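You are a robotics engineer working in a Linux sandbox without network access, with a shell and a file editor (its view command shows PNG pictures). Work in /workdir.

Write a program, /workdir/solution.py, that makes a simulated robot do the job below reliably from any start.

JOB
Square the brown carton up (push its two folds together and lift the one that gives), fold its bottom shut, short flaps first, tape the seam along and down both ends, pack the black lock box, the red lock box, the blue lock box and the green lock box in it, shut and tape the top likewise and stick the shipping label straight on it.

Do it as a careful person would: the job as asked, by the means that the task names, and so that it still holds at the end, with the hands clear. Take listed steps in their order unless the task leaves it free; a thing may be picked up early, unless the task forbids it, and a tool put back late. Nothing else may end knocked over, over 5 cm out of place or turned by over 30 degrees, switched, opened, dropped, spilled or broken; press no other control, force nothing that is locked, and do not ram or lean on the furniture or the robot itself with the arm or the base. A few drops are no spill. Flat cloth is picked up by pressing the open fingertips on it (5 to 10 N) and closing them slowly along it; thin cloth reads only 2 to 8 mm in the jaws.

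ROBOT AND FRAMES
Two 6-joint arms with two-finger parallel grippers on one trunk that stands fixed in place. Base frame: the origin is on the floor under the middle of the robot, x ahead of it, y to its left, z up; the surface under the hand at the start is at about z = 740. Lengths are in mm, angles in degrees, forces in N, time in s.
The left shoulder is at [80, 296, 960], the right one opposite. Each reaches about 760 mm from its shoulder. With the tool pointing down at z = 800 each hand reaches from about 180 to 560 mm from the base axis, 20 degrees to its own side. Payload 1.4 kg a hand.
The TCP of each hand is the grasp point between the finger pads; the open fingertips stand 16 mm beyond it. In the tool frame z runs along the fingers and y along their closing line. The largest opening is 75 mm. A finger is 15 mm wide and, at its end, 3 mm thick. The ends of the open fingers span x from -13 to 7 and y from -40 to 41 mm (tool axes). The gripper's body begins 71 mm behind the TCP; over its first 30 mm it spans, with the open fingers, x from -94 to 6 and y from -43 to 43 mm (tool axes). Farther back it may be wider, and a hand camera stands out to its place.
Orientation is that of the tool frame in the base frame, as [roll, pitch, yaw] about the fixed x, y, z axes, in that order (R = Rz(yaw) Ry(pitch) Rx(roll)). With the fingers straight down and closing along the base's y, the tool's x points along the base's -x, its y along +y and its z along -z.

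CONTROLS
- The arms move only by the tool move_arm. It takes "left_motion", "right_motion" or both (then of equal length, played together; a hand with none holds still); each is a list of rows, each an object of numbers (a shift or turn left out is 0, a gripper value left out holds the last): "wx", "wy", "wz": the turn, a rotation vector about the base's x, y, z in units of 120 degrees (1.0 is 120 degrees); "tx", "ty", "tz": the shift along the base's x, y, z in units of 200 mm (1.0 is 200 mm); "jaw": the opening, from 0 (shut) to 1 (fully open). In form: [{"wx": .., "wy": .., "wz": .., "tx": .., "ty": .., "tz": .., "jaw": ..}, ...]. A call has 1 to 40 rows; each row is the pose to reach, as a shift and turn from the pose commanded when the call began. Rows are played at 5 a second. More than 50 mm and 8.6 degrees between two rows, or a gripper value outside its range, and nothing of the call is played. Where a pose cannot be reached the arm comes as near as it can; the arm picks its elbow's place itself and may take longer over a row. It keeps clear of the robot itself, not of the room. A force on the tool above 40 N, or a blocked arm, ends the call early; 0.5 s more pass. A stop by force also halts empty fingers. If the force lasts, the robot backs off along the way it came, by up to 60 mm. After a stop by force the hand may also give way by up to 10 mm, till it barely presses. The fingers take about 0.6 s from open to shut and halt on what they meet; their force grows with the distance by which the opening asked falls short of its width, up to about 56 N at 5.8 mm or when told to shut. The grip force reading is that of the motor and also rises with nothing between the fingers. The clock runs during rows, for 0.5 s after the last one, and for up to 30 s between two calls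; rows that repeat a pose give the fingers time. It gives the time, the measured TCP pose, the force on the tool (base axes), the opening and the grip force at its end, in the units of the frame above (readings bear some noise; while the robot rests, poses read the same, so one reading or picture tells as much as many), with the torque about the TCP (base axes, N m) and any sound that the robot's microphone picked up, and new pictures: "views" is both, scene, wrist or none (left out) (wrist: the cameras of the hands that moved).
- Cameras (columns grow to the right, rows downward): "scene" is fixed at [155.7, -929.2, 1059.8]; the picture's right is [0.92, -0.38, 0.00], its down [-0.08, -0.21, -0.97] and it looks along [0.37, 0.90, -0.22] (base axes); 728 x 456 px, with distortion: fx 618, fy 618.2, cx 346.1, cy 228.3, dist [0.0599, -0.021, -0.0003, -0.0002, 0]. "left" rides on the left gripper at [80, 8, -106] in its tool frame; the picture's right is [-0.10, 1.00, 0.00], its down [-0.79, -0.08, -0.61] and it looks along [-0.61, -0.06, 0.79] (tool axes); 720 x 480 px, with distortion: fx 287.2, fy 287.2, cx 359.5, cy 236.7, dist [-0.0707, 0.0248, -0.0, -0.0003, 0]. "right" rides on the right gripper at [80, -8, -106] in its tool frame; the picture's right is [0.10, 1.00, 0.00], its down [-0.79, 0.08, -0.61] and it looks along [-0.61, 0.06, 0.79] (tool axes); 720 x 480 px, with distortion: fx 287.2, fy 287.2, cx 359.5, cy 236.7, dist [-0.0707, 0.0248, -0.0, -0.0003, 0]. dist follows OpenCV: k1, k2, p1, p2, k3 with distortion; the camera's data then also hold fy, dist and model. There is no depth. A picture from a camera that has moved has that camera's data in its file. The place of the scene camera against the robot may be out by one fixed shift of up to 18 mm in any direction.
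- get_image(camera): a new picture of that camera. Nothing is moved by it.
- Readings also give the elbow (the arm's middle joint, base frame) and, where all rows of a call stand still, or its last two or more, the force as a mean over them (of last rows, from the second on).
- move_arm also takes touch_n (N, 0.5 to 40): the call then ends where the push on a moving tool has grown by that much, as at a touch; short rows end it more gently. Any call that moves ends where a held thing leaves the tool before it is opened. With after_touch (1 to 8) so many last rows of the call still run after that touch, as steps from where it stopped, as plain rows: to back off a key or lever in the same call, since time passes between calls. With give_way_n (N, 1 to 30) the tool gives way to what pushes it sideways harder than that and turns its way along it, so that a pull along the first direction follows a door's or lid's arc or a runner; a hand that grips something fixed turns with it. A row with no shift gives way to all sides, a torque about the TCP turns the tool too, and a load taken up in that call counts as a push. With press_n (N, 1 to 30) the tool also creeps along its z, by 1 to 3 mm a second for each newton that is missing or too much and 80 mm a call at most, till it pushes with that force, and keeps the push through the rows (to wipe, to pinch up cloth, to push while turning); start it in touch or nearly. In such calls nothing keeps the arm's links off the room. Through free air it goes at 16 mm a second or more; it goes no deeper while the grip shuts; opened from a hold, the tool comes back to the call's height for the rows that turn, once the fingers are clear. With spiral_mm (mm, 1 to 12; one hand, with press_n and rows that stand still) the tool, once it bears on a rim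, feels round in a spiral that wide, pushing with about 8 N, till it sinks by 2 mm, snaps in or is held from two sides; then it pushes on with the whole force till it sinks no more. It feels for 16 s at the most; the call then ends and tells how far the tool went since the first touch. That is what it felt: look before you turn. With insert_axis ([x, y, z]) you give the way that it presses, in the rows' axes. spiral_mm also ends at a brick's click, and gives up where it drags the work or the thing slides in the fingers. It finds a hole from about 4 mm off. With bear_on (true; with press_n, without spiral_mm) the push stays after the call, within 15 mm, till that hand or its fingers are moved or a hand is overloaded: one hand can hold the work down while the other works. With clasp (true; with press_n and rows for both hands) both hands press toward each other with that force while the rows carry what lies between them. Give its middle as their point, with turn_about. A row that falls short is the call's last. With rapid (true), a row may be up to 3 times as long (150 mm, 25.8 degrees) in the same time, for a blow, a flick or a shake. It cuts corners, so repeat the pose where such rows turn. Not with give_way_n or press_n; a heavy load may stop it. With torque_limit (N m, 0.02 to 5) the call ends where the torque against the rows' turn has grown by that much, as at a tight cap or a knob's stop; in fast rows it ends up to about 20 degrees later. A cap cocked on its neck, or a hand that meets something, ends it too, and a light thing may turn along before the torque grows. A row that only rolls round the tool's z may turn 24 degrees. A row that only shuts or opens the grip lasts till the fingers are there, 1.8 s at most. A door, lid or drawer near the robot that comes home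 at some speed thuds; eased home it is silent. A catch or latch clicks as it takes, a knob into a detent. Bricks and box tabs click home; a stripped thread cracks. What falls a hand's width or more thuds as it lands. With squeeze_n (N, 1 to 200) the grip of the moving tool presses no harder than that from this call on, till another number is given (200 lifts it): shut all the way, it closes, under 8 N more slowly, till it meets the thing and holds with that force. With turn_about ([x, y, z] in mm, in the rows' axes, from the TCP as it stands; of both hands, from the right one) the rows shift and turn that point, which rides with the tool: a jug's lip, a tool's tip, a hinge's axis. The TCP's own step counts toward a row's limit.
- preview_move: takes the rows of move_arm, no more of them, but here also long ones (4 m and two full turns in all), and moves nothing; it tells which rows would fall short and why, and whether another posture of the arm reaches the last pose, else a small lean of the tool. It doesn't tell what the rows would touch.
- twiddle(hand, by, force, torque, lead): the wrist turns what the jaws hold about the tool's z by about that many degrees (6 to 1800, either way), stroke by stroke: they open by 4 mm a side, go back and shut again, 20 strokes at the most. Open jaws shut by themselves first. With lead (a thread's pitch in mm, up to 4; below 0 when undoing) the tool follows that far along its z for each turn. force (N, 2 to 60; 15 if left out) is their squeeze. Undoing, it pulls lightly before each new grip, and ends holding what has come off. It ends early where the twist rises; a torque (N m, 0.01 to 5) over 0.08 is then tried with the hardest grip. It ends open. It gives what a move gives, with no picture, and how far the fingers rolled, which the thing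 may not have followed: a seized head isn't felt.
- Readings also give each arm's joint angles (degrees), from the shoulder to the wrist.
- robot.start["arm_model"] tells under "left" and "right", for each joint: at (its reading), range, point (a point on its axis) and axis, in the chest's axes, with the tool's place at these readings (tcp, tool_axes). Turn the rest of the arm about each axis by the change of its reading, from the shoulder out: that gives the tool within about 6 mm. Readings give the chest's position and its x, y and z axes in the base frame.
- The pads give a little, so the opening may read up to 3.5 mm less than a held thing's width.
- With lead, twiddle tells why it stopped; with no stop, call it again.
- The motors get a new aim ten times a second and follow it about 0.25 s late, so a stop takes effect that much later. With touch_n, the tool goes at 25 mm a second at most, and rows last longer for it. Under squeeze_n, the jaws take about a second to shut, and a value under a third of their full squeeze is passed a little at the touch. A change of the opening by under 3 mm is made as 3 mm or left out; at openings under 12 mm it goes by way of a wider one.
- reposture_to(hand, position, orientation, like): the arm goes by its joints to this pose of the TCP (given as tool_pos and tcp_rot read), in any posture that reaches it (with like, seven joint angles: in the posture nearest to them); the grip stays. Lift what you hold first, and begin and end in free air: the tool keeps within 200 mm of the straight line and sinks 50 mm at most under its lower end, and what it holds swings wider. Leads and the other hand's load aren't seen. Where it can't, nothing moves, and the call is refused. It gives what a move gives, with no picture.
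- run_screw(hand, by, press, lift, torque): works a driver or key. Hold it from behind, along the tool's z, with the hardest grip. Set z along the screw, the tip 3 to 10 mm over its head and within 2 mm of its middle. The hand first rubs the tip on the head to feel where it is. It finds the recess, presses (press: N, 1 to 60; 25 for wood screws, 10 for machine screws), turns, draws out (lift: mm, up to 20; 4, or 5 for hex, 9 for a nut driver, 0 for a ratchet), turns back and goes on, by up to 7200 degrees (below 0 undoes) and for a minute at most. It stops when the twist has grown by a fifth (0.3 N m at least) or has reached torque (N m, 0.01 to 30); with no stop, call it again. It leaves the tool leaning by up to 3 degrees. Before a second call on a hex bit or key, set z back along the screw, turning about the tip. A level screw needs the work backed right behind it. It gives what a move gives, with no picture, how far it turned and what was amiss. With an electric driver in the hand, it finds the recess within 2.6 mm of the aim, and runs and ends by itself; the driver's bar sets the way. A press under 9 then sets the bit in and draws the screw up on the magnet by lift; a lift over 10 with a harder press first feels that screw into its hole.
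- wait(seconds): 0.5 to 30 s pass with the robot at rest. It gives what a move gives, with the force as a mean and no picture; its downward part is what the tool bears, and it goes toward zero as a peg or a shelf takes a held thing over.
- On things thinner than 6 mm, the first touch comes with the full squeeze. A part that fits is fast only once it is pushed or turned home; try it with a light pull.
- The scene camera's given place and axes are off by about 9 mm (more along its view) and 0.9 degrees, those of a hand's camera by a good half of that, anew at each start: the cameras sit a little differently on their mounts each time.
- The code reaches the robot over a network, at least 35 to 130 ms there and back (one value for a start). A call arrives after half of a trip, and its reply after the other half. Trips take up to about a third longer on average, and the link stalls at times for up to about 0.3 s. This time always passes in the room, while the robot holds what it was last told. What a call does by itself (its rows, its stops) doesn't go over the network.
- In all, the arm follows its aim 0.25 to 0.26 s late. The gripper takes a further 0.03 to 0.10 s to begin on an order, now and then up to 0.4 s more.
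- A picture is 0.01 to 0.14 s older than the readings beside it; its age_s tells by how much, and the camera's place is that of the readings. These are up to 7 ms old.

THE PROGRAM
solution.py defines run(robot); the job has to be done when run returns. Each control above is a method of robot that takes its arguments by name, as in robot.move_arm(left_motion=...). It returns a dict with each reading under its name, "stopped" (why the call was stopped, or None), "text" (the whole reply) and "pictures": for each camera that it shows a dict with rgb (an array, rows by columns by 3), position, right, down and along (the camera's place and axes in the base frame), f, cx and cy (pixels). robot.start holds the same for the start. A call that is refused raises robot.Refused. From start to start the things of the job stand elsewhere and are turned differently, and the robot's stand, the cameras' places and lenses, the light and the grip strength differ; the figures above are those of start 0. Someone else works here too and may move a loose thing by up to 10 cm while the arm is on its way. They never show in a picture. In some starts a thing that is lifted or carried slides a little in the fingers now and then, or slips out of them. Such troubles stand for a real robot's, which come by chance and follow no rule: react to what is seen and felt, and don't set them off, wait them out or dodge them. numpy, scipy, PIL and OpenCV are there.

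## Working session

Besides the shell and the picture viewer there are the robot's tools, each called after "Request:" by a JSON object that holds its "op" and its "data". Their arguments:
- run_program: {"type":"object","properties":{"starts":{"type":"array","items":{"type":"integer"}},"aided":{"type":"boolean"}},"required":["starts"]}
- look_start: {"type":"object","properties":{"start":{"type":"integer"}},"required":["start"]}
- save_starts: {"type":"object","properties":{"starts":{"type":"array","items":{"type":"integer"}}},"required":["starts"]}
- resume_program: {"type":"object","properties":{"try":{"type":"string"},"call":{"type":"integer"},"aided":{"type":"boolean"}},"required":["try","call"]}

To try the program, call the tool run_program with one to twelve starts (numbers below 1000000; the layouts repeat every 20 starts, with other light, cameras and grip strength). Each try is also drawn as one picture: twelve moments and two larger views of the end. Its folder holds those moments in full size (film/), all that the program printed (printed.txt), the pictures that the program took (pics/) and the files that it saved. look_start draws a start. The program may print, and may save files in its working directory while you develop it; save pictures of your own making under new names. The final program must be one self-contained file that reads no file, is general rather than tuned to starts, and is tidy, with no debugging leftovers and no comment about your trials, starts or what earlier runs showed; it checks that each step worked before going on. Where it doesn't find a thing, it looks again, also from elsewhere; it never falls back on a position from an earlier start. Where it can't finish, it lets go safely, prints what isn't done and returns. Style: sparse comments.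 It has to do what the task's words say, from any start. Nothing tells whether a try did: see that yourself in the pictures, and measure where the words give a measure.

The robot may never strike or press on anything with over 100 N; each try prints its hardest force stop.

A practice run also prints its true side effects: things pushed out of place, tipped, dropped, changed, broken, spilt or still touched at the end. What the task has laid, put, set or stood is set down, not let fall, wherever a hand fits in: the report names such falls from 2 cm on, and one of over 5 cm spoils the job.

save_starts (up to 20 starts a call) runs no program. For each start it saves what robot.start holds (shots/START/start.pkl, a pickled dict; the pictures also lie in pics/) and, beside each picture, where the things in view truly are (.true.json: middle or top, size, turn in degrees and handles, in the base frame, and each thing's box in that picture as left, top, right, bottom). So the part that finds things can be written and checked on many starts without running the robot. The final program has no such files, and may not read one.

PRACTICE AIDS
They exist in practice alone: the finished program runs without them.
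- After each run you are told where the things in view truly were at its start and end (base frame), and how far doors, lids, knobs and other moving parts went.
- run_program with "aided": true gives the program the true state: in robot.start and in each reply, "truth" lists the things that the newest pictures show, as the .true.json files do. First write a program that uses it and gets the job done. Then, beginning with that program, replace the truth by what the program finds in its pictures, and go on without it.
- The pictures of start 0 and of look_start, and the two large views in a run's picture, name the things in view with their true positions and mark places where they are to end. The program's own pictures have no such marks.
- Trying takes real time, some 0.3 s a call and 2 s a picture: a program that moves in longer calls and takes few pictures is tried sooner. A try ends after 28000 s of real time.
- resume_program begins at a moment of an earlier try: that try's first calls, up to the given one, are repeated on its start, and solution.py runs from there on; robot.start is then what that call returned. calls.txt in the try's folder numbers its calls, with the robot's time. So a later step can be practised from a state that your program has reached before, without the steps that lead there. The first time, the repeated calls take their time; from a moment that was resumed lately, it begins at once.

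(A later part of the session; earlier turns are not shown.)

```bash
cd /workdir; cat dev/core.py dev/motion.py
```

```text
from functools import cached_property

import numpy as np
import cv2
from scipy.optimize import least_squares
from scipy.spatial.transform import Rotation

HANDS = ('left', 'right')
X, Y, Z = np.eye(3)
norm = np.linalg.norm


def unit(v):
    return np.asarray(v, float) / norm(v, axis=-1, keepdims=True)


def turn(axis, deg=None):
    v = np.asarray(axis, float) if deg is None else unit(axis) * np.asarray(deg, float)[..., None]
    return Rotation.from_rotvec(v.reshape(-1, 3), degrees=True).as_matrix().reshape(v.shape + (3,))


def rotvec(R):
    return Rotation.from_matrix(R.reshape(-1, 3, 3)).as_rotvec(degrees=True).reshape(R.shape[:-1])


def pose(p=(0, 0, 0), R=np.eye(3)):
    p = np.asarray(p, float)
    T = np.zeros(np.broadcast_shapes(p.shape[:-1], R.shape[:-2]) + (4, 4))
    T[..., :3, :3], T[..., :3, 3], T[..., 3, 3] = R, p, 1
    return T


def inv(T):
    R = T[..., :3, :3].swapaxes(-1, -2)
    return pose(-(R @ T[..., :3, 3:])[..., 0], R)


def apply(T, pts):
    pts = np.asarray(pts, float)
    if T.ndim == 2:
        return pts @ T[:3, :3].T + T[:3, 3]
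    return (T[..., :3, :3] @ pts[..., None])[..., 0] + T[..., :3, 3]


def shifted(T, d):
    return pose(T[..., :3, 3] + d, T[..., :3, :3])


def blend(A, B, a):
    a = np.asarray(a, float)[..., None]
    return pose(A[:3, 3] * (1 - a) + B[:3, 3] * a, turn(a * rotvec(B[:3, :3] @ A[:3, :3].T)) @ A[:3, :3])


def apart(A, B):
    cos = ((A[..., :3, :3] * B[..., :3, :3]).sum((-1, -2)) - 1) / 2
    return norm(A[..., :3, 3] - B[..., :3, 3], axis=-1), np.degrees(np.arccos(np.clip(cos, -1, 1)))


def axes(z, x=None, y=None):
    z = unit(z)
    if x is not None:
        y = np.cross(z, x)
    x = unit(np.cross(y, z))
    return np.c_[x, np.cross(z, x), z]


def heading(deg):
    return np.array([np.cos(np.radians(deg)), np.sin(np.radians(deg)), 0.])


def bearing(v):
    return np.degrees(np.arctan2(v[1], v[0]))


def wrap(deg, period=360.):
    return (deg + period / 2) % period - period / 2


def combinations(*values):
    return [a.ravel() for a in np.meshgrid(*values, indexing='ij')]


DOWN = axes(-Z, x=-X)
LOW = np.array([-148., -88, 2, -88, 2, -118])
HIGH = np.array([173., 118, 175, 88, 178, 118])
SIDE = {'left': 1., 'right': -1.}
WRIST_TO_TCP = np.array([44., 0., 166.3])


def hinge(p, k, deg):
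    T = np.zeros(np.shape(deg) + (4, 4))
    i, j = (k + 1) % 3, (k + 2) % 3
    T[..., i, i] = T[..., j, j] = np.cos(np.radians(deg))
    T[..., j, i] = np.sin(np.radians(deg))
    T[..., i, j] = -T[..., j, i]
    T[..., k, k], T[..., :3, 3], T[..., 3, 3] = 1, p, 1
    return T


FLANGE = pose(R=turn(Y, 90)) @ pose(WRIST_TO_TCP)


def chain(hand, q):
    """The frames of an arm's six links and of its tool."""
    s, q = SIDE[hand], np.moveaxis(q, -1, 0)
    out = [hinge([60, 300 * s, 960], 2, -s * q[0])]
    for joint in (([20, 0, 0], 1, q[1]), ([0, 0, 264], 1, q[2] - 90), ([245, 0, 60], 1, q[3]),
                  ([74, 0, 0], 2, s * (q[4] - 90)), ([0, 0, 0], 0, -s * q[5])):
        out.append(out[-1] @ hinge(*joint))
    return out + [out[-1] @ FLANGE]


def fk(hand, q):
    return chain(hand, q)[-1]


def ik(hand, T):
    """Joint angles for a tool pose, and by how much (mm) the arm could still stretch."""
    s = SIDE[hand]
    x, y, z = np.moveaxis(apply(T, -WRIST_TO_TCP) - [60, 300 * s, 960], -1, 0)
    yaw = np.arctan2(y, x)
    L = hinge(0, 2, -np.degrees(yaw)) @ T
    side = np.arcsin(np.clip(L[..., 1, 2], -1, 1))
    pitch = np.arctan2(-L[..., 2, 2], L[..., 0, 2])
    roll = np.arctan2(L[..., 1, 0], L[..., 1, 1])
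    r, z = np.hypot(x, y) - 20 - 74 * np.cos(pitch), z + 74 * np.sin(pitch)
    d, fore = np.hypot(r, z), np.hypot(245, 60)
    spare = 264 + fore - d
    d = np.clip(d, 20, 264 + fore)
    q1 = np.arctan2(r, z) - np.arccos(np.clip((264 ** 2 + d * d - fore ** 2) / (528 * d), -1, 1))
    q2 = np.arccos(np.clip((d * d - 264 ** 2 - fore ** 2) / (528 * fore), -1, 1)) + np.arctan2(60, 245)
    q = np.degrees(np.stack([-s * yaw, q1, q2, wrap(pitch - q1 - q2 + np.pi / 2, 2 * np.pi), np.pi / 2 + s * side, -s * roll], -1))
    return q, spare


LINK_MASSES = ((1, [0, 0, 132], 1.47), (2, [122, 0, 50], .98), (3, [50, 0, 20], .47), (4, [20, 0, 0], .4),
               (5, [90, 0, 0], .5), (6, [80, 0, -106], .08))


def joint_axes(hand, frames):
    s = SIDE[hand]
    local = (-s * Z, Y, Y, Y, s * Z, -s * X)
    return np.stack([T[..., :3, :3] @ a for T, a in zip(frames, local)], -2), np.stack([T[..., :3, 3] for T in frames[:6]], -2)


def weight_torques(hand, q, load=None):
    frames = chain(hand, q)
    A, O = joint_axes(hand, frames)
    tau = 0
    for link, centre, mass in LINK_MASSES + ((load,) if load else ()):
        r = apply(frames[link], centre)[..., None, :] - O
        tau = tau + 9.81e-3 * mass * (A[..., 1] * r[..., 0] - A[..., 0] * r[..., 1]) * (np.arange(6) <= link)
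    return tau


class ArmModel:
    """Maps motor readings to true poses: joint offsets (6), camera mount (6), joint give per N m (6), base (6)."""
    MEAN = np.array([0.] * 12 + [0, .05, .05, .5, .9, 1.] + [0, -.9, 0, 0, 0, 0])
    SPREAD = np.array([3, 2, 2, 4, 3, 6] + [.5] * 3 + [3.5] * 3 + [1e-3, .04, .08, .3, .4, .3] + [.5, .5, 1e-3] + [30.] * 3)

    def __init__(self, hand):
        self.hand = hand
        self.par = self.MEAN.copy()
        self.load = None

    def base(self):
        foot = pose([60, 300 * SIDE[self.hand], 960])
        return foot @ pose(self.par[21:], turn(self.par[18:21])) @ inv(foot)

    def error(self, q):
        return self.par[:6] + self.par[12:18] * weight_torques(self.hand, q, self.load)

    def placed(self, q):
        return self.base() @ fk(self.hand, q + self.error(q))

    def true(self, read):
        return self.placed(ik(self.hand, read)[0])

    def joints(self, true):
        q = ik(self.hand, inv(self.base()) @ true)[0]
        return q - self.error(q - self.par[:6])

    def room(self, true):
        """Degrees left to the nearest joint limit; negative where the pose is out of reach."""
        q, spare = ik(self.hand, inv(self.base()) @ true)
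        q = q - self.par[:6]
        return np.min([(q - LOW).min(-1), (HIGH - q).min(-1), np.where(spare < 0, spare - 8, 99), q[..., 2] - 22], 0)

    def camera(self, read, told):
        mount = inv(read) @ told
        return self.true(read) @ mount @ pose(self.par[9:12], turn(self.par[6:9]))


STIFFNESS = np.array([80., 80, 80, 10, 10, 10])
STICTION = np.array([.25, .7, .6, .65, .6, .45])
TIP = np.array([-1.5, 0, 16.5])


class Failed(Exception):
    pass


class Stopped(Failed):
    pass


def facing(yaw=0, tilt=0, side=0, roll=0):
    """Tool axes: fingers down, tilted forward, swung to the left, rolled, and all that turned about the vertical."""
    return turn(Z, yaw) @ turn(X, side) @ turn(-Y, tilt) @ DOWN @ turn(Z, roll)


def tip_at(p, R, point=TIP):
    return pose(p, R) @ pose(-np.asarray(point, float))


class Arm(ArmModel):
    """An arm's wanted joints, with the leads that make up for joint friction and for the force to be exerted."""

    def __init__(self, hand, read):
        super().__init__(hand)
        self.read = self.aim = read
        self.q = ik(hand, read)[0]
        self.lead, self.push, self.point = np.zeros(6), np.zeros(3), TIP
        self.width, self.held = 75., np.zeros((0, 4))

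    @property
    def now(self):
        q = ik(self.hand, self.read)[0]
        return self.placed(q - self.par[12:18] * (self.lever(q) @ self.push))

    @property
    def goal(self):
        return self.placed(self.q)

    @property
    def tip(self):
        return apply(self.now, self.point)

    def balls(self, T, width=None):
        return balls(self.hand, T, np.r_[hand_balls(self.hand, self.width if width is None else width), self.held])

    def lever(self, q):
        frames = chain(self.hand, q)
        A, O = joint_axes(self.hand, frames)
        return np.cross(A, apply(frames[6], self.point) - O) / 1000

    def borne(self, q):
        return weight_torques(self.hand, q) - weight_torques(self.hand, q, self.load) if self.load else 0

    def step(self, q, push):
        self.lead = np.clip(self.lead + 2 * (q - self.q), -.8 * STICTION, .8 * STICTION)
        self.q, self.push = q, push
        torque = self.lever(q) @ push
        ahead = np.degrees((torque + self.borne(q)) / STIFFNESS) + self.par[12:18] * torque
        return fk(self.hand, np.clip(q + self.lead + ahead, LOW, HIGH))

    def exerted(self):
        """The force on the surroundings, from how far the joints trail their aim."""
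        q = ik(self.hand, self.read)[0]
        torque = STIFFNESS * np.radians(ik(self.hand, self.aim)[0] - q - self.lead) - self.borne(q)
        w = 1 / (STIFFNESS * np.radians(STICTION))
        return np.linalg.lstsq(self.lever(q) * w[:, None], torque * w, rcond=None)[0]

    def rest(self):
        self.aim, self.q = self.read, ik(self.hand, self.read)[0]
        self.lead, self.push = np.zeros(6), np.zeros(3)

    def within_reach(self, T):
        room = self.room(T)
        if room.min() < 0:
            raise Failed(f'the {self.hand} hand cannot reach {T[room.argmin(), :3, 3].round()}')
        return self.joints(T)


class Body:
    """Both arms, moved in the true base frame."""

    def __init__(self, robot):
        self.robot, self.reply = robot, robot.start
        self.arms = {h: Arm(h, self.reading(h)) for h in HANDS}
        self.left, self.right = self.arms['left'], self.arms['right']
        self.blocks = dict(FURNITURE)

    def reading(self, h):
        return pose(self.reply[h + '_tool_pos'], Rotation.from_euler('xyz', self.reply[h + '_tcp_rot'], degrees=True).as_matrix())

    def take(self, reply):
        self.reply = reply
        for h, arm in self.arms.items():
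            arm.read, arm.width = self.reading(h), reply[h + '_gripper_width']

    def view(self, h):
        arm = self.arms[h]
        view = View(self.reply['pictures'][h], h, arm.read, arm.width)
        view.T = arm.camera(view.read, view.told)
        return view

    def other(self, h):
        return self.right if h == 'left' else self.left

    def arm_gap(self, left, right, widths=(None, None)):
        """Room between the arms, both as they truly stand and as the robot's own guard reckons."""
        pairs = list(zip((self.left, self.right), (left, right), widths))
        true = [arm.balls(T, w) for arm, T, w in pairs]
        read = [arm.balls(fk(arm.hand, arm.joints(T)), w) for arm, T, w in pairs]
        return np.minimum(ball_gap(*true[0], *true[1]), ball_gap(*guarded(*read[0]), *guarded(*read[1])) - 10)

    def clearance(self, h, T, skip=(), width=None, alone=False):
        P, r = self.arms[h].balls(T, width)
        gaps = [block_gap(P[..., 4:, :], r[4:], *b) for name, b in self.blocks.items() if not name.startswith(skip)]
        gaps.append(ball_gap(P[..., :4, :], r[:4], P[..., 9:, :], r[9:]) + 10)
        if not alone:
            gaps.append(ball_gap(*guarded(P, r), *guarded(*self.other(h).balls(self.other(h).goal))) - 15)
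        return np.min(gaps, 0)

    def play(self, paths, jaw=None, push=None, hold=0, views=None, **options):
        n = max(len(p) for p in paths.values())
        aims = {}
        for h, path in paths.items():
            arm = self.arms[h]
            before, after = arm.push, np.asarray((push or {}).get(h, arm.push), float)
            aims[h] = [arm.step(path[min(i, len(path) - 1)], before + (after - before) * min(1, (i + 1) / n)) for i in range(n + hold)]
        rows, last = [], {h: self.arms[h].aim for h in paths}
        for i in range(n + hold):
            parts = int(max(max(np.array(apart(last[h], aims[h][i])) / [49, 8.4]) for h in paths)) + 1
            rows += [{h: blend(last[h], aims[h][i], (k + 1) / parts) for h in paths} for k in range(parts)]
            last = rows[-1]
        for k in range(0, len(rows), 40):
            args = dict(options, views=views) if views and k + 40 >= len(rows) else dict(options)
            for h in paths:
                arm, args[h + '_motion'] = self.arms[h], []
                A = arm.aim
                for row in rows[k:k + 40]:
                    arm.aim = T = row[h]
                    v = np.r_[rotvec(T[:3, :3] @ A[:3, :3].T) / 120, (T[:3, 3] - A[:3, 3]) / 200]
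                    args[h + '_motion'].append(dict(zip(('wx', 'wy', 'wz', 'tx', 'ty', 'tz'), map(float, v))))
                    if h in (jaw or {}):
                        args[h + '_motion'][-1]['jaw'] = float(np.clip(jaw[h] / 75, 0, 1))
            self.take(self.robot.move_arm(**args))
            if self.reply['stopped'] or any('out of reach' in key for key in self.reply):
                for h in paths:
                    self.arms[h].rest()
                raise Stopped(self.reply['stopped'] or 'an arm fell short of its aim')

    def go(self, left=None, right=None, speed=150., spin=38., rows=1, **options):
        """Straight moves through the given poses; two hands keep step with each other."""
        goals = {h: np.concatenate([[self.arms[h].goal], np.reshape(g, (-1, 4, 4))]) for h, g in zip(HANDS, (left, right)) if g is not None}
        steps = [apart(g[:-1], g[1:]) for g in goals.values()]
        times = np.r_[0, np.cumsum(np.max([np.maximum(d / speed, a / spin) for d, a in steps], 0) + 1e-4)]
        at = np.interp(np.linspace(0, times[-1], max(int(5 * times[-1]) + 1, rows) + 1)[1:], times, np.arange(len(times)))
        index = np.minimum(at.astype(int), len(times) - 2)
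        return self.play({h: self.arms[h].within_reach(np.array([blend(g[i], g[i + 1], a - i) for i, a in zip(index, at)]))
                          for h, g in goals.items()}, **options)

    def stay(self, *hands, **options):
        return self.play({h: [self.arms[h].q] for h in hands}, **options)

    def above(self, h, height):
        """The hand's pose raised, and leant as far as its reach demands."""
        arm = self.arms[h]
        out = np.cross(unit((arm.goal[:3, 3] - [60, 300 * SIDE[h], 0]) * [1, 1, 0]), Z)
        T = pose(arm.goal[:3, 3] + height * Z, turn(out, np.arange(0, 31, 3)) @ arm.goal[:3, :3])
        return T[np.argmax(np.minimum(arm.room(T), 3))]

    def between(self, h, a, b, speed=230., spin=40.):
        T = fk(h, np.linspace(a, b, 11))
        d, turned = apart(T[:-1], T[1:])
        return np.linspace(a, b, int(50 * max(d.max() / speed, turned.max() / spin)) + 2)[1:]

    def route(self, h, goal, skip=(), width=None):
        for margin in (22, 12, 5):
            path = self.search(h, goal, skip, width, margin)
            if path is not None:
                return path
        raise Failed(f'no free way for the {h} hand to {goal[:3, 3].round()}')

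    def search(self, h, goal, skip, width, margin):
        """The shortest free way in joint space over at most two out of many random stops."""
        arm, rng = self.arms[h], np.random.default_rng(margin)
        ends = np.array([arm.goal, goal])
        a, b = arm.q, arm.within_reach(ends[1:])[0]
        clear = lambda q: self.clearance(h, arm.placed(q), skip, width)
        need = min(margin, clear(np.array([a, b])).min() - 3)
        if clear(self.between(h, a, b, 80, 20)).min() >= need:
            return self.between(h, a, b)

        def passable(A, B):
            A, B = np.broadcast_arrays(A, B)
            ok = np.ones(len(A), bool)
            for t in (8, 1, 15, 4, 12, 2, 6, 10, 14, 3, 5, 7, 9, 11, 13):
                if ok.any():
                    ok[ok] = clear(A[ok] + (B - A)[ok] * t / 16) >= need
            return ok

        T = blend(*ends, np.clip(rng.uniform(-.6, 1.6, 240), 0, 1))
        shift = rng.uniform(0, 160, (240, 1)) * Z - rng.uniform(0, 70, (240, 1)) * T[:, :3, 2] + rng.normal(0, 35, (240, 3))
        T = pose(T[:, :3, 3] + shift, turn(rng.normal(0, 8, (240, 3))) @ T[:, :3, :3])
        loose = a + (b - a) * rng.random((120, 1)) + rng.normal(0, 1, (120, 6)) * rng.uniform(5, 35, (120, 1))
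        stops = np.r_[arm.joints(T[arm.room(T) > 0]), loose[((loose > LOW + 5) & (loose < HIGH - 8)).all(1) & (loose[:, 2] > 25)]]
        stops = stops[clear(stops) > need]
        A, B = np.r_[[a], stops[passable(a, stops)]], np.r_[[b], stops[passable(b, stops)]]
        far = lambda d: norm(d * [2, 2, 1.5, 1, 1, .7], axis=-1)
        order = np.argsort((far(A - a)[:, None] + far(A[:, None] - B) + far(B - b)).ravel())
        for part in (order[:80], order[80:1600:12], rng.permutation(order)[:200]):
            i, j = np.divmod(part, len(B))
            ok = passable(A[i], B[j])
            for p, q in zip(A[i[ok]], B[j[ok]]):
                legs = [leg for leg in ((a, p), (p, q), (q, b)) if far(leg[0] - leg[1]) > 0]
                if all(clear(self.between(h, *leg, 80, 20)).min() >= need - 2 for leg in legs):
                    return np.concatenate([self.between(h, *leg) for leg in legs])
        return None

    def travel(self, left=None, right=None, skip=(), **options):
        """Free moves round all known things; both hands at once where their ways stay apart."""
        goals = {h: g for h, g in zip(HANDS, (left, right)) if g is not None}
        widths = {h: max(self.arms[h].width, options.get('jaw', {}).get(h, 0)) for h in goals}
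        if len(goals) == 1:
            return self.play({h: self.route(h, g, skip, widths[h]) for h, g in goals.items()}, **options)
        first = max(HANDS, key=lambda h: self.clearance(h, goals[h], skip))
        second, arm = self.other(first).hand, self.arms[first]
        paths, q = {first: self.route(first, goals[first], skip, widths[first])}, arm.q
        try:
            arm.q = paths[first][-1]
            paths[second] = self.route(second, goals[second], skip, widths[second])
        finally:
            arm.q = q
        for delay in range(0, len(paths[first]) + 4, 4):
            both = {first: paths[first], second: np.r_[np.tile(self.arms[second].q, (delay, 1)), paths[second]]}
            rows = np.arange(max(map(len, both.values())))
            gap = self.arm_gap(*[self.arms[h].placed(both[h][np.minimum(rows, len(both[h]) - 1)]) for h in HANDS])
            if gap.min() >= min(25, gap[0], gap[-1]) - 2:
                break
        return self.play(both, **options)

    def park(self, *hands, **options):
        goals = {h: pose([240, 330 * SIDE[h], 990], facing(0, 15)) for h in hands}
        if options or any(apart(self.arms[h].goal, T)[0] > 5 for h, T in goals.items()):
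            self.travel(**goals, **options)

    def ranked(self, h, T, skip=(), width=None, bonus=0., alone=True, most=15, count=200):
        """The tool paths T[i] that are within reach and free, best first, with their scores."""
        room = np.minimum(self.arms[h].room(T).min(1), 15)
        steady = np.abs(np.diff(ik(h, T)[0], axis=1)).max((1, 2), initial=0) < 45
        order = np.argsort(-room - bonus)
        order = order[((room > 2) & steady)[order]]
        found = []
        for k in range(0, min(len(order), 1600), 40):
            i = order[k:k + 40]
            gap = self.clearance(h, T[i], skip, width, alone).min(1)
            found += [(min(r, g / most * 15) + b, j) for j, r, g, b in zip(i, room[i], gap, (bonus + 0 * room)[i]) if g > 0]
            if len(found) >= count:
                break
        return sorted(found, reverse=True)

    def pair(self, paths, ranks, widths=(0, 0)):
        """Of two hands' ranked paths, the best two that keep apart."""
        pairs = sorted(((a + b, i, j) for a, i in ranks['left'] for b, j in ranks['right']), reverse=True)
        pairs = np.array(pairs[:60] + pairs[60::max(len(pairs) // 240, 1)]).reshape(-1, 3)
        best = (-999, None, None)
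        for k in range(0, len(pairs), 20):
            score, i, j = pairs[k:k + 20].T
            i, j = i.astype(int), j.astype(int)
            gap = self.arm_gap(paths['left'][i], paths['right'][j], widths).min(1)
            score = np.where(gap > 4, score + np.minimum(gap, 20), -999)
            best = max(best, (score.max(), i[score.argmax()], j[score.argmax()]), key=lambda b: b[0])
        return best
```

```bash
cd /workdir; cat dev/vision.py dev/sight.py
```

```text
TABLE = 740.


def finger_hulls(width):
    out = []
    for s in (1, -1):
        y = s * width / 2
        out.append(np.array([[x, y + s * t, z] for x, t, z in (
            (5, 0, 17), (-8, 0, 17), (5, 3, 17), (-8, 3, 17), (8, 0, -66), (8, 29, -66), (-60, 0, -60), (-60, 29, -60))]))
    return out


class View:
    """One picture with its camera's pose in the base frame."""

    def __init__(self, pic, hand=None, read=None, width=75.):
        U, _, Vt = np.linalg.svd(np.c_[pic['right'], pic['down'], pic['along']])
        self.told = pose(pic['position'], U @ Vt)
        self.T = self.told
        self.rgb = np.ascontiguousarray(pic['rgb'][..., :3])
        self.f = np.array([pic['f'], pic.get('fy', pic['f'])])
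        self.c = np.array([pic['cx'], pic['cy']])
        self.dist = np.array(pic.get('dist', [0] * 5), float)
        self.hand, self.read = hand, read
        self.free = np.full(self.rgb.shape[:2], 255, np.uint8)
        if hand:
            self.hide(read, finger_hulls(width), 7)
            self.free[355:] = 0

    @cached_property
    def tone(self):
        """Log red and log blue against green, with the grey gripper as the neutral, and log brightness."""
        c = np.log(cv2.GaussianBlur(self.rgb[:360].astype(np.float32), (0, 0), .7) + 4)
        cast = np.log(self.rgb[400:440, 250:470].mean((0, 1), dtype=np.float32) + 4)
        c -= cast - cast[1]
        return (1000 * np.dstack([c[..., 0] - c[..., 1], c[..., 2] - c[..., 1], c.mean(2)])).astype(np.int16)

    def tones(self, P):
        tone, seen = self.sample(P, self.tone)
        return tone * np.float32(.001), seen

    def sight(self, P):
        """From the camera to these points, and a pixel's size there."""
        d = P - self.T[:3, 3]
        return d, norm(d, axis=-1) / self.f[0]

    def hide_balls(self, P, r):
        for u, size in zip(self.project(P), r / self.sight(P)[1]):
            cv2.circle(self.free, tuple(u.astype(int).tolist()), int(1.2 * size + 2), 0, -1)

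    def hide(self, T, hulls, margin=0):
        for pts in hulls:
            P = apply(T, pts)
            a = np.linspace(0, 1, 9)[:, None, None, None]
            u = self.project((P[:, None] * a + P[None] * (1 - a)).reshape(-1, 3))
            u = u[u[:, 0] > -5e3]
            if len(u) > 2:
                hull = cv2.convexHull(u.astype(np.int32))
                cv2.fillConvexPoly(self.free, hull, 0)
                if margin:
                    cv2.polylines(self.free, [hull], True, 0, 2 * margin)

    def project(self, P):
        Q = (np.asarray(P, float) - self.T[:3, 3]) @ self.T[:3, :3]
        x = Q[..., :2] / np.maximum(Q[..., 2:], 1)
        r2 = (x * x).sum(-1, keepdims=True)
        k = self.dist
        u = x * (1 + r2 * (k[0] + r2 * k[1])) * self.f + self.c
        u[(r2[..., 0] > (5 if self.hand else 1.3)) | (Q[..., 2] < 10)] = -1e4
        return u

    def rays(self, u):
        K = np.array([[self.f[0], 0, self.c[0]], [0, self.f[1], self.c[1]], [0, 0, 1]])
        x = cv2.undistortPointsIter(np.asarray(u, float).reshape(-1, 1, 2), K, self.dist, None, None, (3, 30, 1e-6))[:, 0]
        return np.c_[x, np.ones(len(x))] @ self.T[:3, :3].T

    def on_level(self, u, z):
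        d = self.rays(u)
        return self.T[:3, 3] + d * (z - self.T[2, 3]) / np.minimum(d[:, 2:], -1e-3)

    def sample(self, P, image=None):
        u = self.project(P).astype(np.float32)
        shape = u.shape[:-1]
        u = u.reshape(-1, shape[-1], 2)
        val = cv2.remap(self.rgb if image is None else image, u, None, cv2.INTER_LINEAR)
        return val.reshape(shape + val.shape[2:]), cv2.remap(self.free, u, None, cv2.INTER_NEAREST).reshape(shape) > 0


def level_grid(z, step, lo=(50, -700), hi=(950, 560)):
    x, y = np.meshgrid(np.arange(lo[0], hi[0], step), np.arange(hi[1], lo[1], -step))
    return np.dstack([x, y, np.full(x.shape, z)]).astype(float)


def features(view, grid, sift):
    grey, seen = view.sample(grid, cv2.cvtColor(view.rgb, cv2.COLOR_RGB2GRAY))
    grey = (255 * (grey / 255.) ** .7).astype(np.uint8)
    keys, desc = sift.detectAndCompute(grey, cv2.erode(seen.astype(np.uint8), np.ones((11, 11))))
    if len(keys) < 10:
        return None
    pt = np.array([k.pt for k in keys]) - .25
    P = grid[0, 0] + pt[:, :1] * (grid[0, 1] - grid[0, 0]) + pt[:, 1:] * (grid[1, 0] - grid[0, 0])
    Q = apply(inv(view.T), P)
    return P, Q[:, :2] / Q[:, 2:], desc


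def feature_tracks(views):
    grid, sift, matcher = level_grid(765, 1.2), cv2.SIFT_create(1200, contrastThreshold=.015), cv2.BFMatcher()
    found = [features(v, grid, sift) for v in views]
    group = {}
    for i, a in enumerate(found):
        for j, b in enumerate(found[:i]):
            if a is None or b is None:
                continue
            pairs = np.array([(m.queryIdx, m.trainIdx) for m, n in matcher.knnMatch(a[2], b[2], 2)
                              if m.distance < .72 * n.distance], int).reshape(-1, 2)
            pairs = pairs[np.linalg.norm(a[0][pairs[:, 0]] - b[0][pairs[:, 1]], axis=1) < 160]
            if len(pairs) < 12:
                continue
            good = cv2.findEssentialMat(a[1][pairs[:, 0]], b[1][pairs[:, 1]], np.eye(3), cv2.RANSAC, .999, .003)[1]
            if good is None or good.sum() < 10:
                continue
            for m, n in pairs[good.ravel() > 0]:
                both = group.get((i, m), {(i, m)}) | group.get((j, n), {(j, n)})
                if len({k for k, _ in both}) == len(both):
                    group.update({k: both for k in both})
    tracks = [sorted(t) for k, t in group.items() if k == min(t) and len(t) >= 3]
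    cam = np.array([i for t in tracks for i, _ in t], int)
    point = np.array([n for n, t in enumerate(tracks) for _ in t], int)
    seen = np.array([found[i][1][k] for t in tracks for i, k in t])
    return cam, point, seen, np.array([np.mean([found[i][0][k] for i, k in t], 0) for t in tracks])


def known_levels(P, usable):
    """Heights of the points that lie on the box tops or the label, NaN for the others."""
    levels = np.array([TABLE + 36, TABLE + 75.3])
    slopes = np.radians(np.arange(-2.4, 2.5, .2))
    best = (-1, None)
    for a in slopes:
        for b in slopes:
            z = P[:, 2] - a * (P[:, 0] - 450) - b * (P[:, 1] - 100)
            off = np.abs(z[None, :, None] - np.arange(-20, 20, .7)[:, None, None] - levels)
            score = (np.exp(-off.min(2) ** 2 / 3) * usable).sum(1)
            if score.max() > best[0]:
                best = (score.max(), off[score.argmax()])
    return np.where(usable & (best[1].min(1) < 2.5), levels[best[1].argmin(1)], np.nan)


def calibrate(views, arms):
    """Bundle adjustment of the hand pictures, with the cameras tied to the arm models."""
    cam, point, seen, P = feature_tracks(views)
    if len(P) < 60:
        return None
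    n, m, k = len(views), len(P), len(ArmModel.MEAN)
    slack = np.zeros((n, 6))
    spread = np.r_[ArmModel.SPREAD, ArmModel.SPREAD, np.tile([.12] * 3 + [.6] * 3, n)]
    level = np.full(m, np.nan)
    M, G, drift = np.c_[np.zeros((6 * n, 2 * k)), np.eye(6 * n)], np.zeros((n, 3, 2 * k + 6 * n)), np.zeros((n, 3))
    share = np.array([[v.hand == h for v in views] for h in HANDS], float)
    share /= share.sum(1, keepdims=True)
    for it in range(40):
        for i, v in enumerate(views):
            arm = arms[v.hand]
            T, tip = arm.camera(v.read, v.told), arm.true(v.read)[:3, 3]
            drift[i] = tip - v.read[:3, 3]
            for j in range(k if it % 10 == 0 else 0):
                arm.par[j] += .01
                B, column = arm.camera(v.read, v.told), HANDS.index(v.hand) * k + j
                G[i, :, column] = 100 * (arm.true(v.read)[:3, 3] - tip)
                arm.par[j] -= .01
                M[6 * i:6 * i + 6, column] = 100 * np.r_[rotvec(B[:3, :3] @ T[:3, :3].T), B[:3, 3] - T[:3, 3]]
            v.T = pose(T[:3, 3] + slack[i, 3:], turn(slack[i, :3]) @ T[:3, :3])
        T = np.array([v.T for v in views])[cam]
        D = P[point] - T[:, :3, 3]
        Q = np.einsum('nij,ni->nj', T[:, :3, :3], D)
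        Q[:, 2] = np.maximum(Q[:, 2], 30)
        r = 287 * (Q[:, :2] / Q[:, 2:] - seen)
        w = 6 / (1 + (r * r).sum(1) / max(.5, 25 * .8 ** it) ** 2)
        Jq = np.zeros((len(r), 2, 3))
        Jq[:, 0, 0] = Jq[:, 1, 1] = 287 / Q[:, 2]
        Jq[:, :, 2] = -287 * Q[:, :2] / Q[:, 2:] ** 2
        Jp = Jq @ T[:, :3, :3].transpose(0, 2, 1)
        Jc = np.concatenate([np.radians(np.cross(Jp, D[:, None])), -Jp], 2)
        Wc, Wp = (w[:, None, None] * J.transpose(0, 2, 1) for J in (Jc, Jp))
        U, V, W = np.zeros((n, 6, n, 6)), np.tile(np.eye(3) * 1e-4, (m, 1, 1)), np.zeros((n, 6, m, 3))
        gc, gp = np.zeros((n, 6)), np.zeros((m, 3))
        np.add.at(U, (cam, slice(None), cam), Wc @ Jc)
        np.add.at(V, point, Wp @ Jp)
        W[cam, :, point] = Wc @ Jp
        np.add.at(gc, cam, (Wc @ r[..., None])[..., 0])
        np.add.at(gp, point, (Wp @ r[..., None])[..., 0])
        sound = np.bincount(point, np.linalg.norm(r, axis=1) < 1.2, m) >= 3
        if it == 26:
            level = known_levels(P, sound)
        dz = np.nan_to_num(P[:, 2] - level)
        wz = np.isfinite(level) / (1 + dz ** 2 / max(1, 15 * .6 ** (it - 26)) ** 2)
        V[:, 2, 2] += wz
        gp[:, 2] += wz * dz
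        V, W = np.linalg.inv(V), W.reshape(6 * n, m, 3)
        WV = np.einsum('apj,pjk->apk', W, V).reshape(6 * n, -1)
        W = W.reshape(6 * n, -1)
        H = M.T @ (U.reshape(6 * n, -1) - WV @ W.T) @ M + np.diag(spread ** -2)
        mean = np.einsum('hn,nij->hij', share, G).reshape(6, -1) / 5
        H += mean.T @ mean
        off = np.concatenate([arms[h].par - ArmModel.MEAN for h in HANDS] + [slack.ravel()])
        step = -np.linalg.solve(H, M.T @ (gc.ravel() - WV @ gp.ravel()) + off / spread ** 2 + mean.T @ (share @ drift).ravel() / 5)
        P = P - np.einsum('pjk,pk->pj', V, gp + (W.T @ M @ step).reshape(m, 3))
        for i, h in enumerate(HANDS):
            arms[h].par += step[i * k:i * k + k]
        slack += step[2 * k:].reshape(n, 6)
    good = np.linalg.norm(r, axis=1) < 1.2
    return {'points': P[sound], 'levelled': np.isfinite(level).sum(), 'per view': np.bincount(cam, good, n), 'fit': good.mean(),
            'doubt': np.sqrt(np.diag(np.linalg.inv(H)))[:2 * k].reshape(2, k), 'slack': slack}


class Plan(View):
    """What most pictures show on one level, as seen from straight above."""

    def __init__(self, views, z, step=2.):
        self.grid, self.step = level_grid(z, step, (-80, -800), (900, 520)), step
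        weights = np.zeros((5,) + self.grid.shape[:2], np.float32)
        tones = np.zeros(weights.shape + (3,), np.int16)
        for view in views:
            tone, seen = view.sample(self.grid, view.tone)
            steep = seen / ((self.grid - view.T[:3, 3]) ** 2).sum(-1) * (view.T[2, 3] - z)
            i, j = np.nonzero(steep > weights.min(0))
            slot = weights[:, i, j].argmin(0)
            weights[slot, i, j], tones[slot, i, j] = steep[i, j], tone[i, j]
        tones = np.where(weights[..., None] > 0, tones, np.take_along_axis(tones, weights.argmax(0)[None, ..., None], 0))
        self.tone, self.free = np.sort(tones, 0)[2], (weights.max(0) > 0).astype(np.uint8)

    def project(self, P):
        return (P[..., :2] - self.grid[0, 0, :2]) / [self.step, -self.step]

    def sight(self, P):
        return 0 * P - 1e4 * Z, np.full(P.shape[:-1], self.step)


def ramp(x, zero, one):
    return np.clip((x - zero) / (one - zero), 0, 1)


def like_card(t):
    return ramp(t[..., 0] - t[..., 1], .18, .36) * ramp(np.abs(t[..., 0] + .62 * t[..., 1]), .2, .1)


def like_paper(t):
    return ramp(np.hypot(t[..., 0], t[..., 1] + .05), .3, .12)


def like_tape(t):
    return ramp(t[..., 0] - t[..., 1], 0, .3)


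def like_blue(t):
    return ramp(t[..., 1] - t[..., 0], .12, .32) * ramp(t[..., 1], -.02, .06)


def like_table(t):
    return ramp(t[..., 0], -.04, -.09) * ramp(t[..., 0], -.4, -.3) * ramp(t[..., 1], .06, 0)


def contrast(inner, outer):
    return np.sqrt(((inner - outer) ** 2) @ np.array([3, 3, 1], np.float32))


class Shape:
    """A thing as convex faces that follow from some values (first x, y, yaw), each face with the colour to be expected on it."""

    def __init__(self, faces, likes, step, doubt=(30, 30, 20)):
        self.faces = faces if callable(faces) else lambda p: apply(place(p), np.array(faces))
        self.likes, self.step, self.doubt = likes, step, np.array(doubt, float)

    def likeness(self, face, inner, outer):
        like = lambda t: np.choose(np.minimum(face, len(self.likes) - 1), [f(t) for f in self.likes])
        return like(inner) * (inner[..., 2] > outer[..., 2] if self.likes[0] is like_paper else 1 - .7 * like(outer))

    def rims(self, view, faces, spacing):
        """Points on the outlines in view: each one's face, its weights of the corners, and the way out across the line of sight."""
        count, corners = faces.shape[:2]
        edges = np.roll(faces, -1, 1) - faces
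        parts = np.maximum(norm(edges, axis=-1) / spacing + .5, 1).astype(int).ravel()
        first = np.repeat(np.arange(len(parts)), parts)
        share = np.concatenate([(np.arange(n) + .5) / n for n in parts])[:, None]
        face, eye = first // corners, np.eye(count * corners)
        W = eye[first] * (1 - share) + eye[face * corners + (first + 1) % corners] * share
        P = W @ faces.reshape(-1, 3)
        ray = unit(view.sight(P)[0])
        out = unit(np.cross(edges.reshape(-1, 3)[first], ray) + 1e-9)
        lean = (out * (P - faces.mean(1)[face])).sum(1)
        out *= np.sign(lean)[:, None]
        P = P + 3 * out
        normals = unit(np.cross(edges[:, 0], edges[:, corners // 4]))
        back = (P @ normals.T - (faces[:, 0] * normals).sum(1)) / (ray @ normals.T + 1e-9)
        Q = P[:, None] - back[..., None] * ray[:, None]
        within = ((Q[:, :, None] - faces) * np.cross(normals[:, None], edges)).sum(-1).min(-1) > 0
        kind = np.minimum(np.arange(count), len(self.likes) - 1)
        keep = ~(within & (back > np.where(kind[face, None] == kind, -20, 8))).any(1) & (np.abs(lean) > 2)
        return face[keep], W[keep], out[keep]

    def search(self, views, guess, span, turns, count=1):
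        """The best places and yaws on a grid round a guess."""
        shifts = np.transpose(combinations(*[np.arange(-(s // self.step), s // self.step + 1) * self.step for s in np.broadcast_to(span, 2)], [0.]))
        scores = np.zeros((len(turns), len(shifts)))
        for row, angle in zip(scores, turns):
            faces = self.faces(guess + angle * (np.arange(len(guess)) == 2))
            for view in views:
                face, W, out = self.rims(view, faces, 4 * self.step)
                P = W @ faces.reshape(-1, 3)
                for k in range(0, len(shifts) if len(P) else 0, 4000):
                    (inner, a), (outer, b) = [view.tones(P + s * self.step * out + shifts[k:k + 4000, None]) for s in (-.8, .8)]
                    row[k:k + 4000] += (self.likeness(face, inner, outer) * np.tanh(2 * contrast(inner, outer)) * (a & b)).mean(1)
        found = []
        for n in range(count):
            i, j = np.unravel_index(scores.argmax(), scores.shape)
            found.append(guess + np.r_[shifts[j, :2], turns[i], np.zeros(len(guess) - 3)])
            scores[:, norm(shifts - shifts[j], axis=1) < 35] = -1
        return found

    def fit(self, views, guess):
        """Draws the outlines onto the edges in the pictures. Gives the values, the share of the outline in view that was met, and the length met."""
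        p, spacing = np.array(guess, float), min(self.step, 8)
        across = np.linspace(-1, 1, 33)[:, None]
        for reach in np.geomspace(1.3 * self.step, 2, 5):
            faces, rows = self.faces(p), []
            for view in views:
                face, W, out = self.rims(view, faces, spacing)
                if not len(face):
                    continue
                P = W @ faces.reshape(-1, 3)
                pixel = view.sight(P)[1]
                t, half = (reach + pixel) * across, np.maximum(pixel, reach / 14)
                (deep, _), (inner, a), (outer, b), (beyond, _) = [view.tones(P + (t + s * half)[..., None] * out) for s in (-2.2, -1, 1, 2.2)]
                edge = contrast(inner, outer) * self.likeness(face, deep, beyond)
                peak = np.argmax(np.sqrt(edge) * (1 - .5 * across ** 2), 0), np.arange(len(P))
                near = np.maximum(edge - .7 * edge[peak], 0) * (np.abs(t - t[peak]) < 2 * half)
                target = (P * out).sum(1) + (near * t).sum(0) / (near.sum(0) + 1e-9)
                strength = ramp(edge[peak], .04, .3) * (peak[0] % 32 > 0)
                rows.append([x[(a & b)[10:23].all(0)] for x in (W, out, target, strength, .4 + .6 * pixel)])
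            if sum(len(r[0]) for r in rows) < 6:
                return p, 0., 0.
            W, out, target, strength, noise = map(np.concatenate, zip(*rows))
            miss = lambda p: (W @ self.faces(p).reshape(-1, 3) * out).sum(1) - target
            J = np.array([miss(p + d) - miss(p - d) for d in .5 * np.eye(len(p))]).T
            for width in reach / np.array([1, 2, 3, 5]):
                r = miss(p)
                w = strength / (noise + width / 3) ** 2 / (1 + (r / (noise + width)) ** 2) ** 2 / 2
                p = p - np.linalg.solve(J.T * w @ J + np.diag(self.doubt ** -2), J.T @ (w * r) + (p - guess) / self.doubt ** 2)
        met = ramp(strength, 0, .4) * ramp(np.abs(miss(p)) / noise, 4, 2)
        return p, met.mean(), met.sum() * spacing

    def spot(self, views, guess, least, span=120, turns=np.arange(-48, 49, 6), right=lambda p: True):
        """The values that fit best, near a guess or else within a span of it; None where too little of the outline is met."""
        guess = np.array(guess, float)
        fits = [self.fit(views, guess)]
        if fits[0][1] < (1 + least[0]) / 2 or fits[0][2] < least[1] or not right(fits[0][0]):
            fits += [self.fit(views, p) for p in self.search(views, guess, span, turns, 4)]
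        self.fits = fits = [f for f in fits if right(f[0])]
        fits = [f for f in fits if f[1] > least[0] and f[2] > least[1]]
        return max(fits, key=lambda f: f[1] * f[2])[0] if fits else None

    def carried(self, view, F, doubt, slips):
        """The true pose of a thing in the hand that should be at F and may have slipped by one of the given amounts."""
        local = self.faces(np.zeros(3)) - TABLE * Z
        moved = lambda p: F @ pose(p[:3], turn(p[3:]))
        free = Shape(lambda p: apply(moved(p), local), self.likes, self.step, doubt)
        p, share, length = max((free.fit([view], np.array(slip, float)) for slip in slips), key=lambda f: f[1] * f[2])
        return moved(p), share, length


def place(p, z=TABLE):
    return pose([p[0], p[1], z], turn(Z, p[2]))


def placing(T):
    return np.array([T[0, 3], T[1, 3], bearing(T[:3, 0])])


def rectangle(x0, x1, y0, y1, z=0.):
    return np.array([[x0, y0, z], [x1, y0, z], [x1, y1, z], [x0, y1, z]], float)


def ring(corners, parts=4):
    return np.linspace(corners, np.roll(corners, -1, 0), parts, endpoint=False, axis=1).reshape(-1, 3)


def circle(x, y, z, radius):
    return np.array([[x, y, z] + radius * heading(a) for a in np.arange(16) * 22.5])


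BOX_TOP = Shape([rectangle(-43, 43, -23.3, 23.3, 36)], [like_paper], 5)
LABEL_TOP = Shape([rectangle(-38, 38, -57, 57, 75)], [like_paper], 6)
FLAT_CARTON = Shape([rectangle(-119, 119, -40, 109, 9), rectangle(-122, 122, -261, -40, 11)], [like_card], 12)
GUN = Shape([circle(35, 7, 54, 55.3), circle(35, 7, 54, 37.2), ring(rectangle(-154, -24, -29, -10, 46))] +
            [ring(rectangle(-154, -24, 15, 46, y)[:, [0, 2, 1]]) for y in (-29, -10)], [like_tape, like_blue, like_blue], 8)
LEAFLET = Shape([[[-210, -98, 2], [210, -98, 2], [210, 52, 262], [-210, 52, 262]]], [like_paper], 18)
BOX_TONES = {'black': (0, 0), 'red': (.75, -.05), 'blue': (-.33, .45), 'green': (-.45, -.27)}


def box_colour(views, B):
    border = apply(B, ring(rectangle(-45.5, 45.5, -26, 26, 36), 10))[None]
    tones = np.concatenate([t[m] for t, m in (v.tones(border) for v in views)] + [np.zeros((1, 3))])
    return min(BOX_TONES, key=lambda c: np.median(norm(tones[:, :2] - BOX_TONES[c], axis=1)))


def table_outline(plan):
    mask = cv2.morphologyEx(((like_table(plan.tone / 1000) > .5) & (plan.free > 0)).astype(np.uint8), cv2.MORPH_OPEN, np.ones((9, 9)))
    count, parts, stats, _ = cv2.connectedComponentsWithStats(mask)
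    large = np.isin(parts, 1 + np.flatnonzero(stats[1:, cv2.CC_STAT_AREA] > 4000))
    return cv2.convexHull(plan.grid[large][:, :2].astype(np.float32))
```

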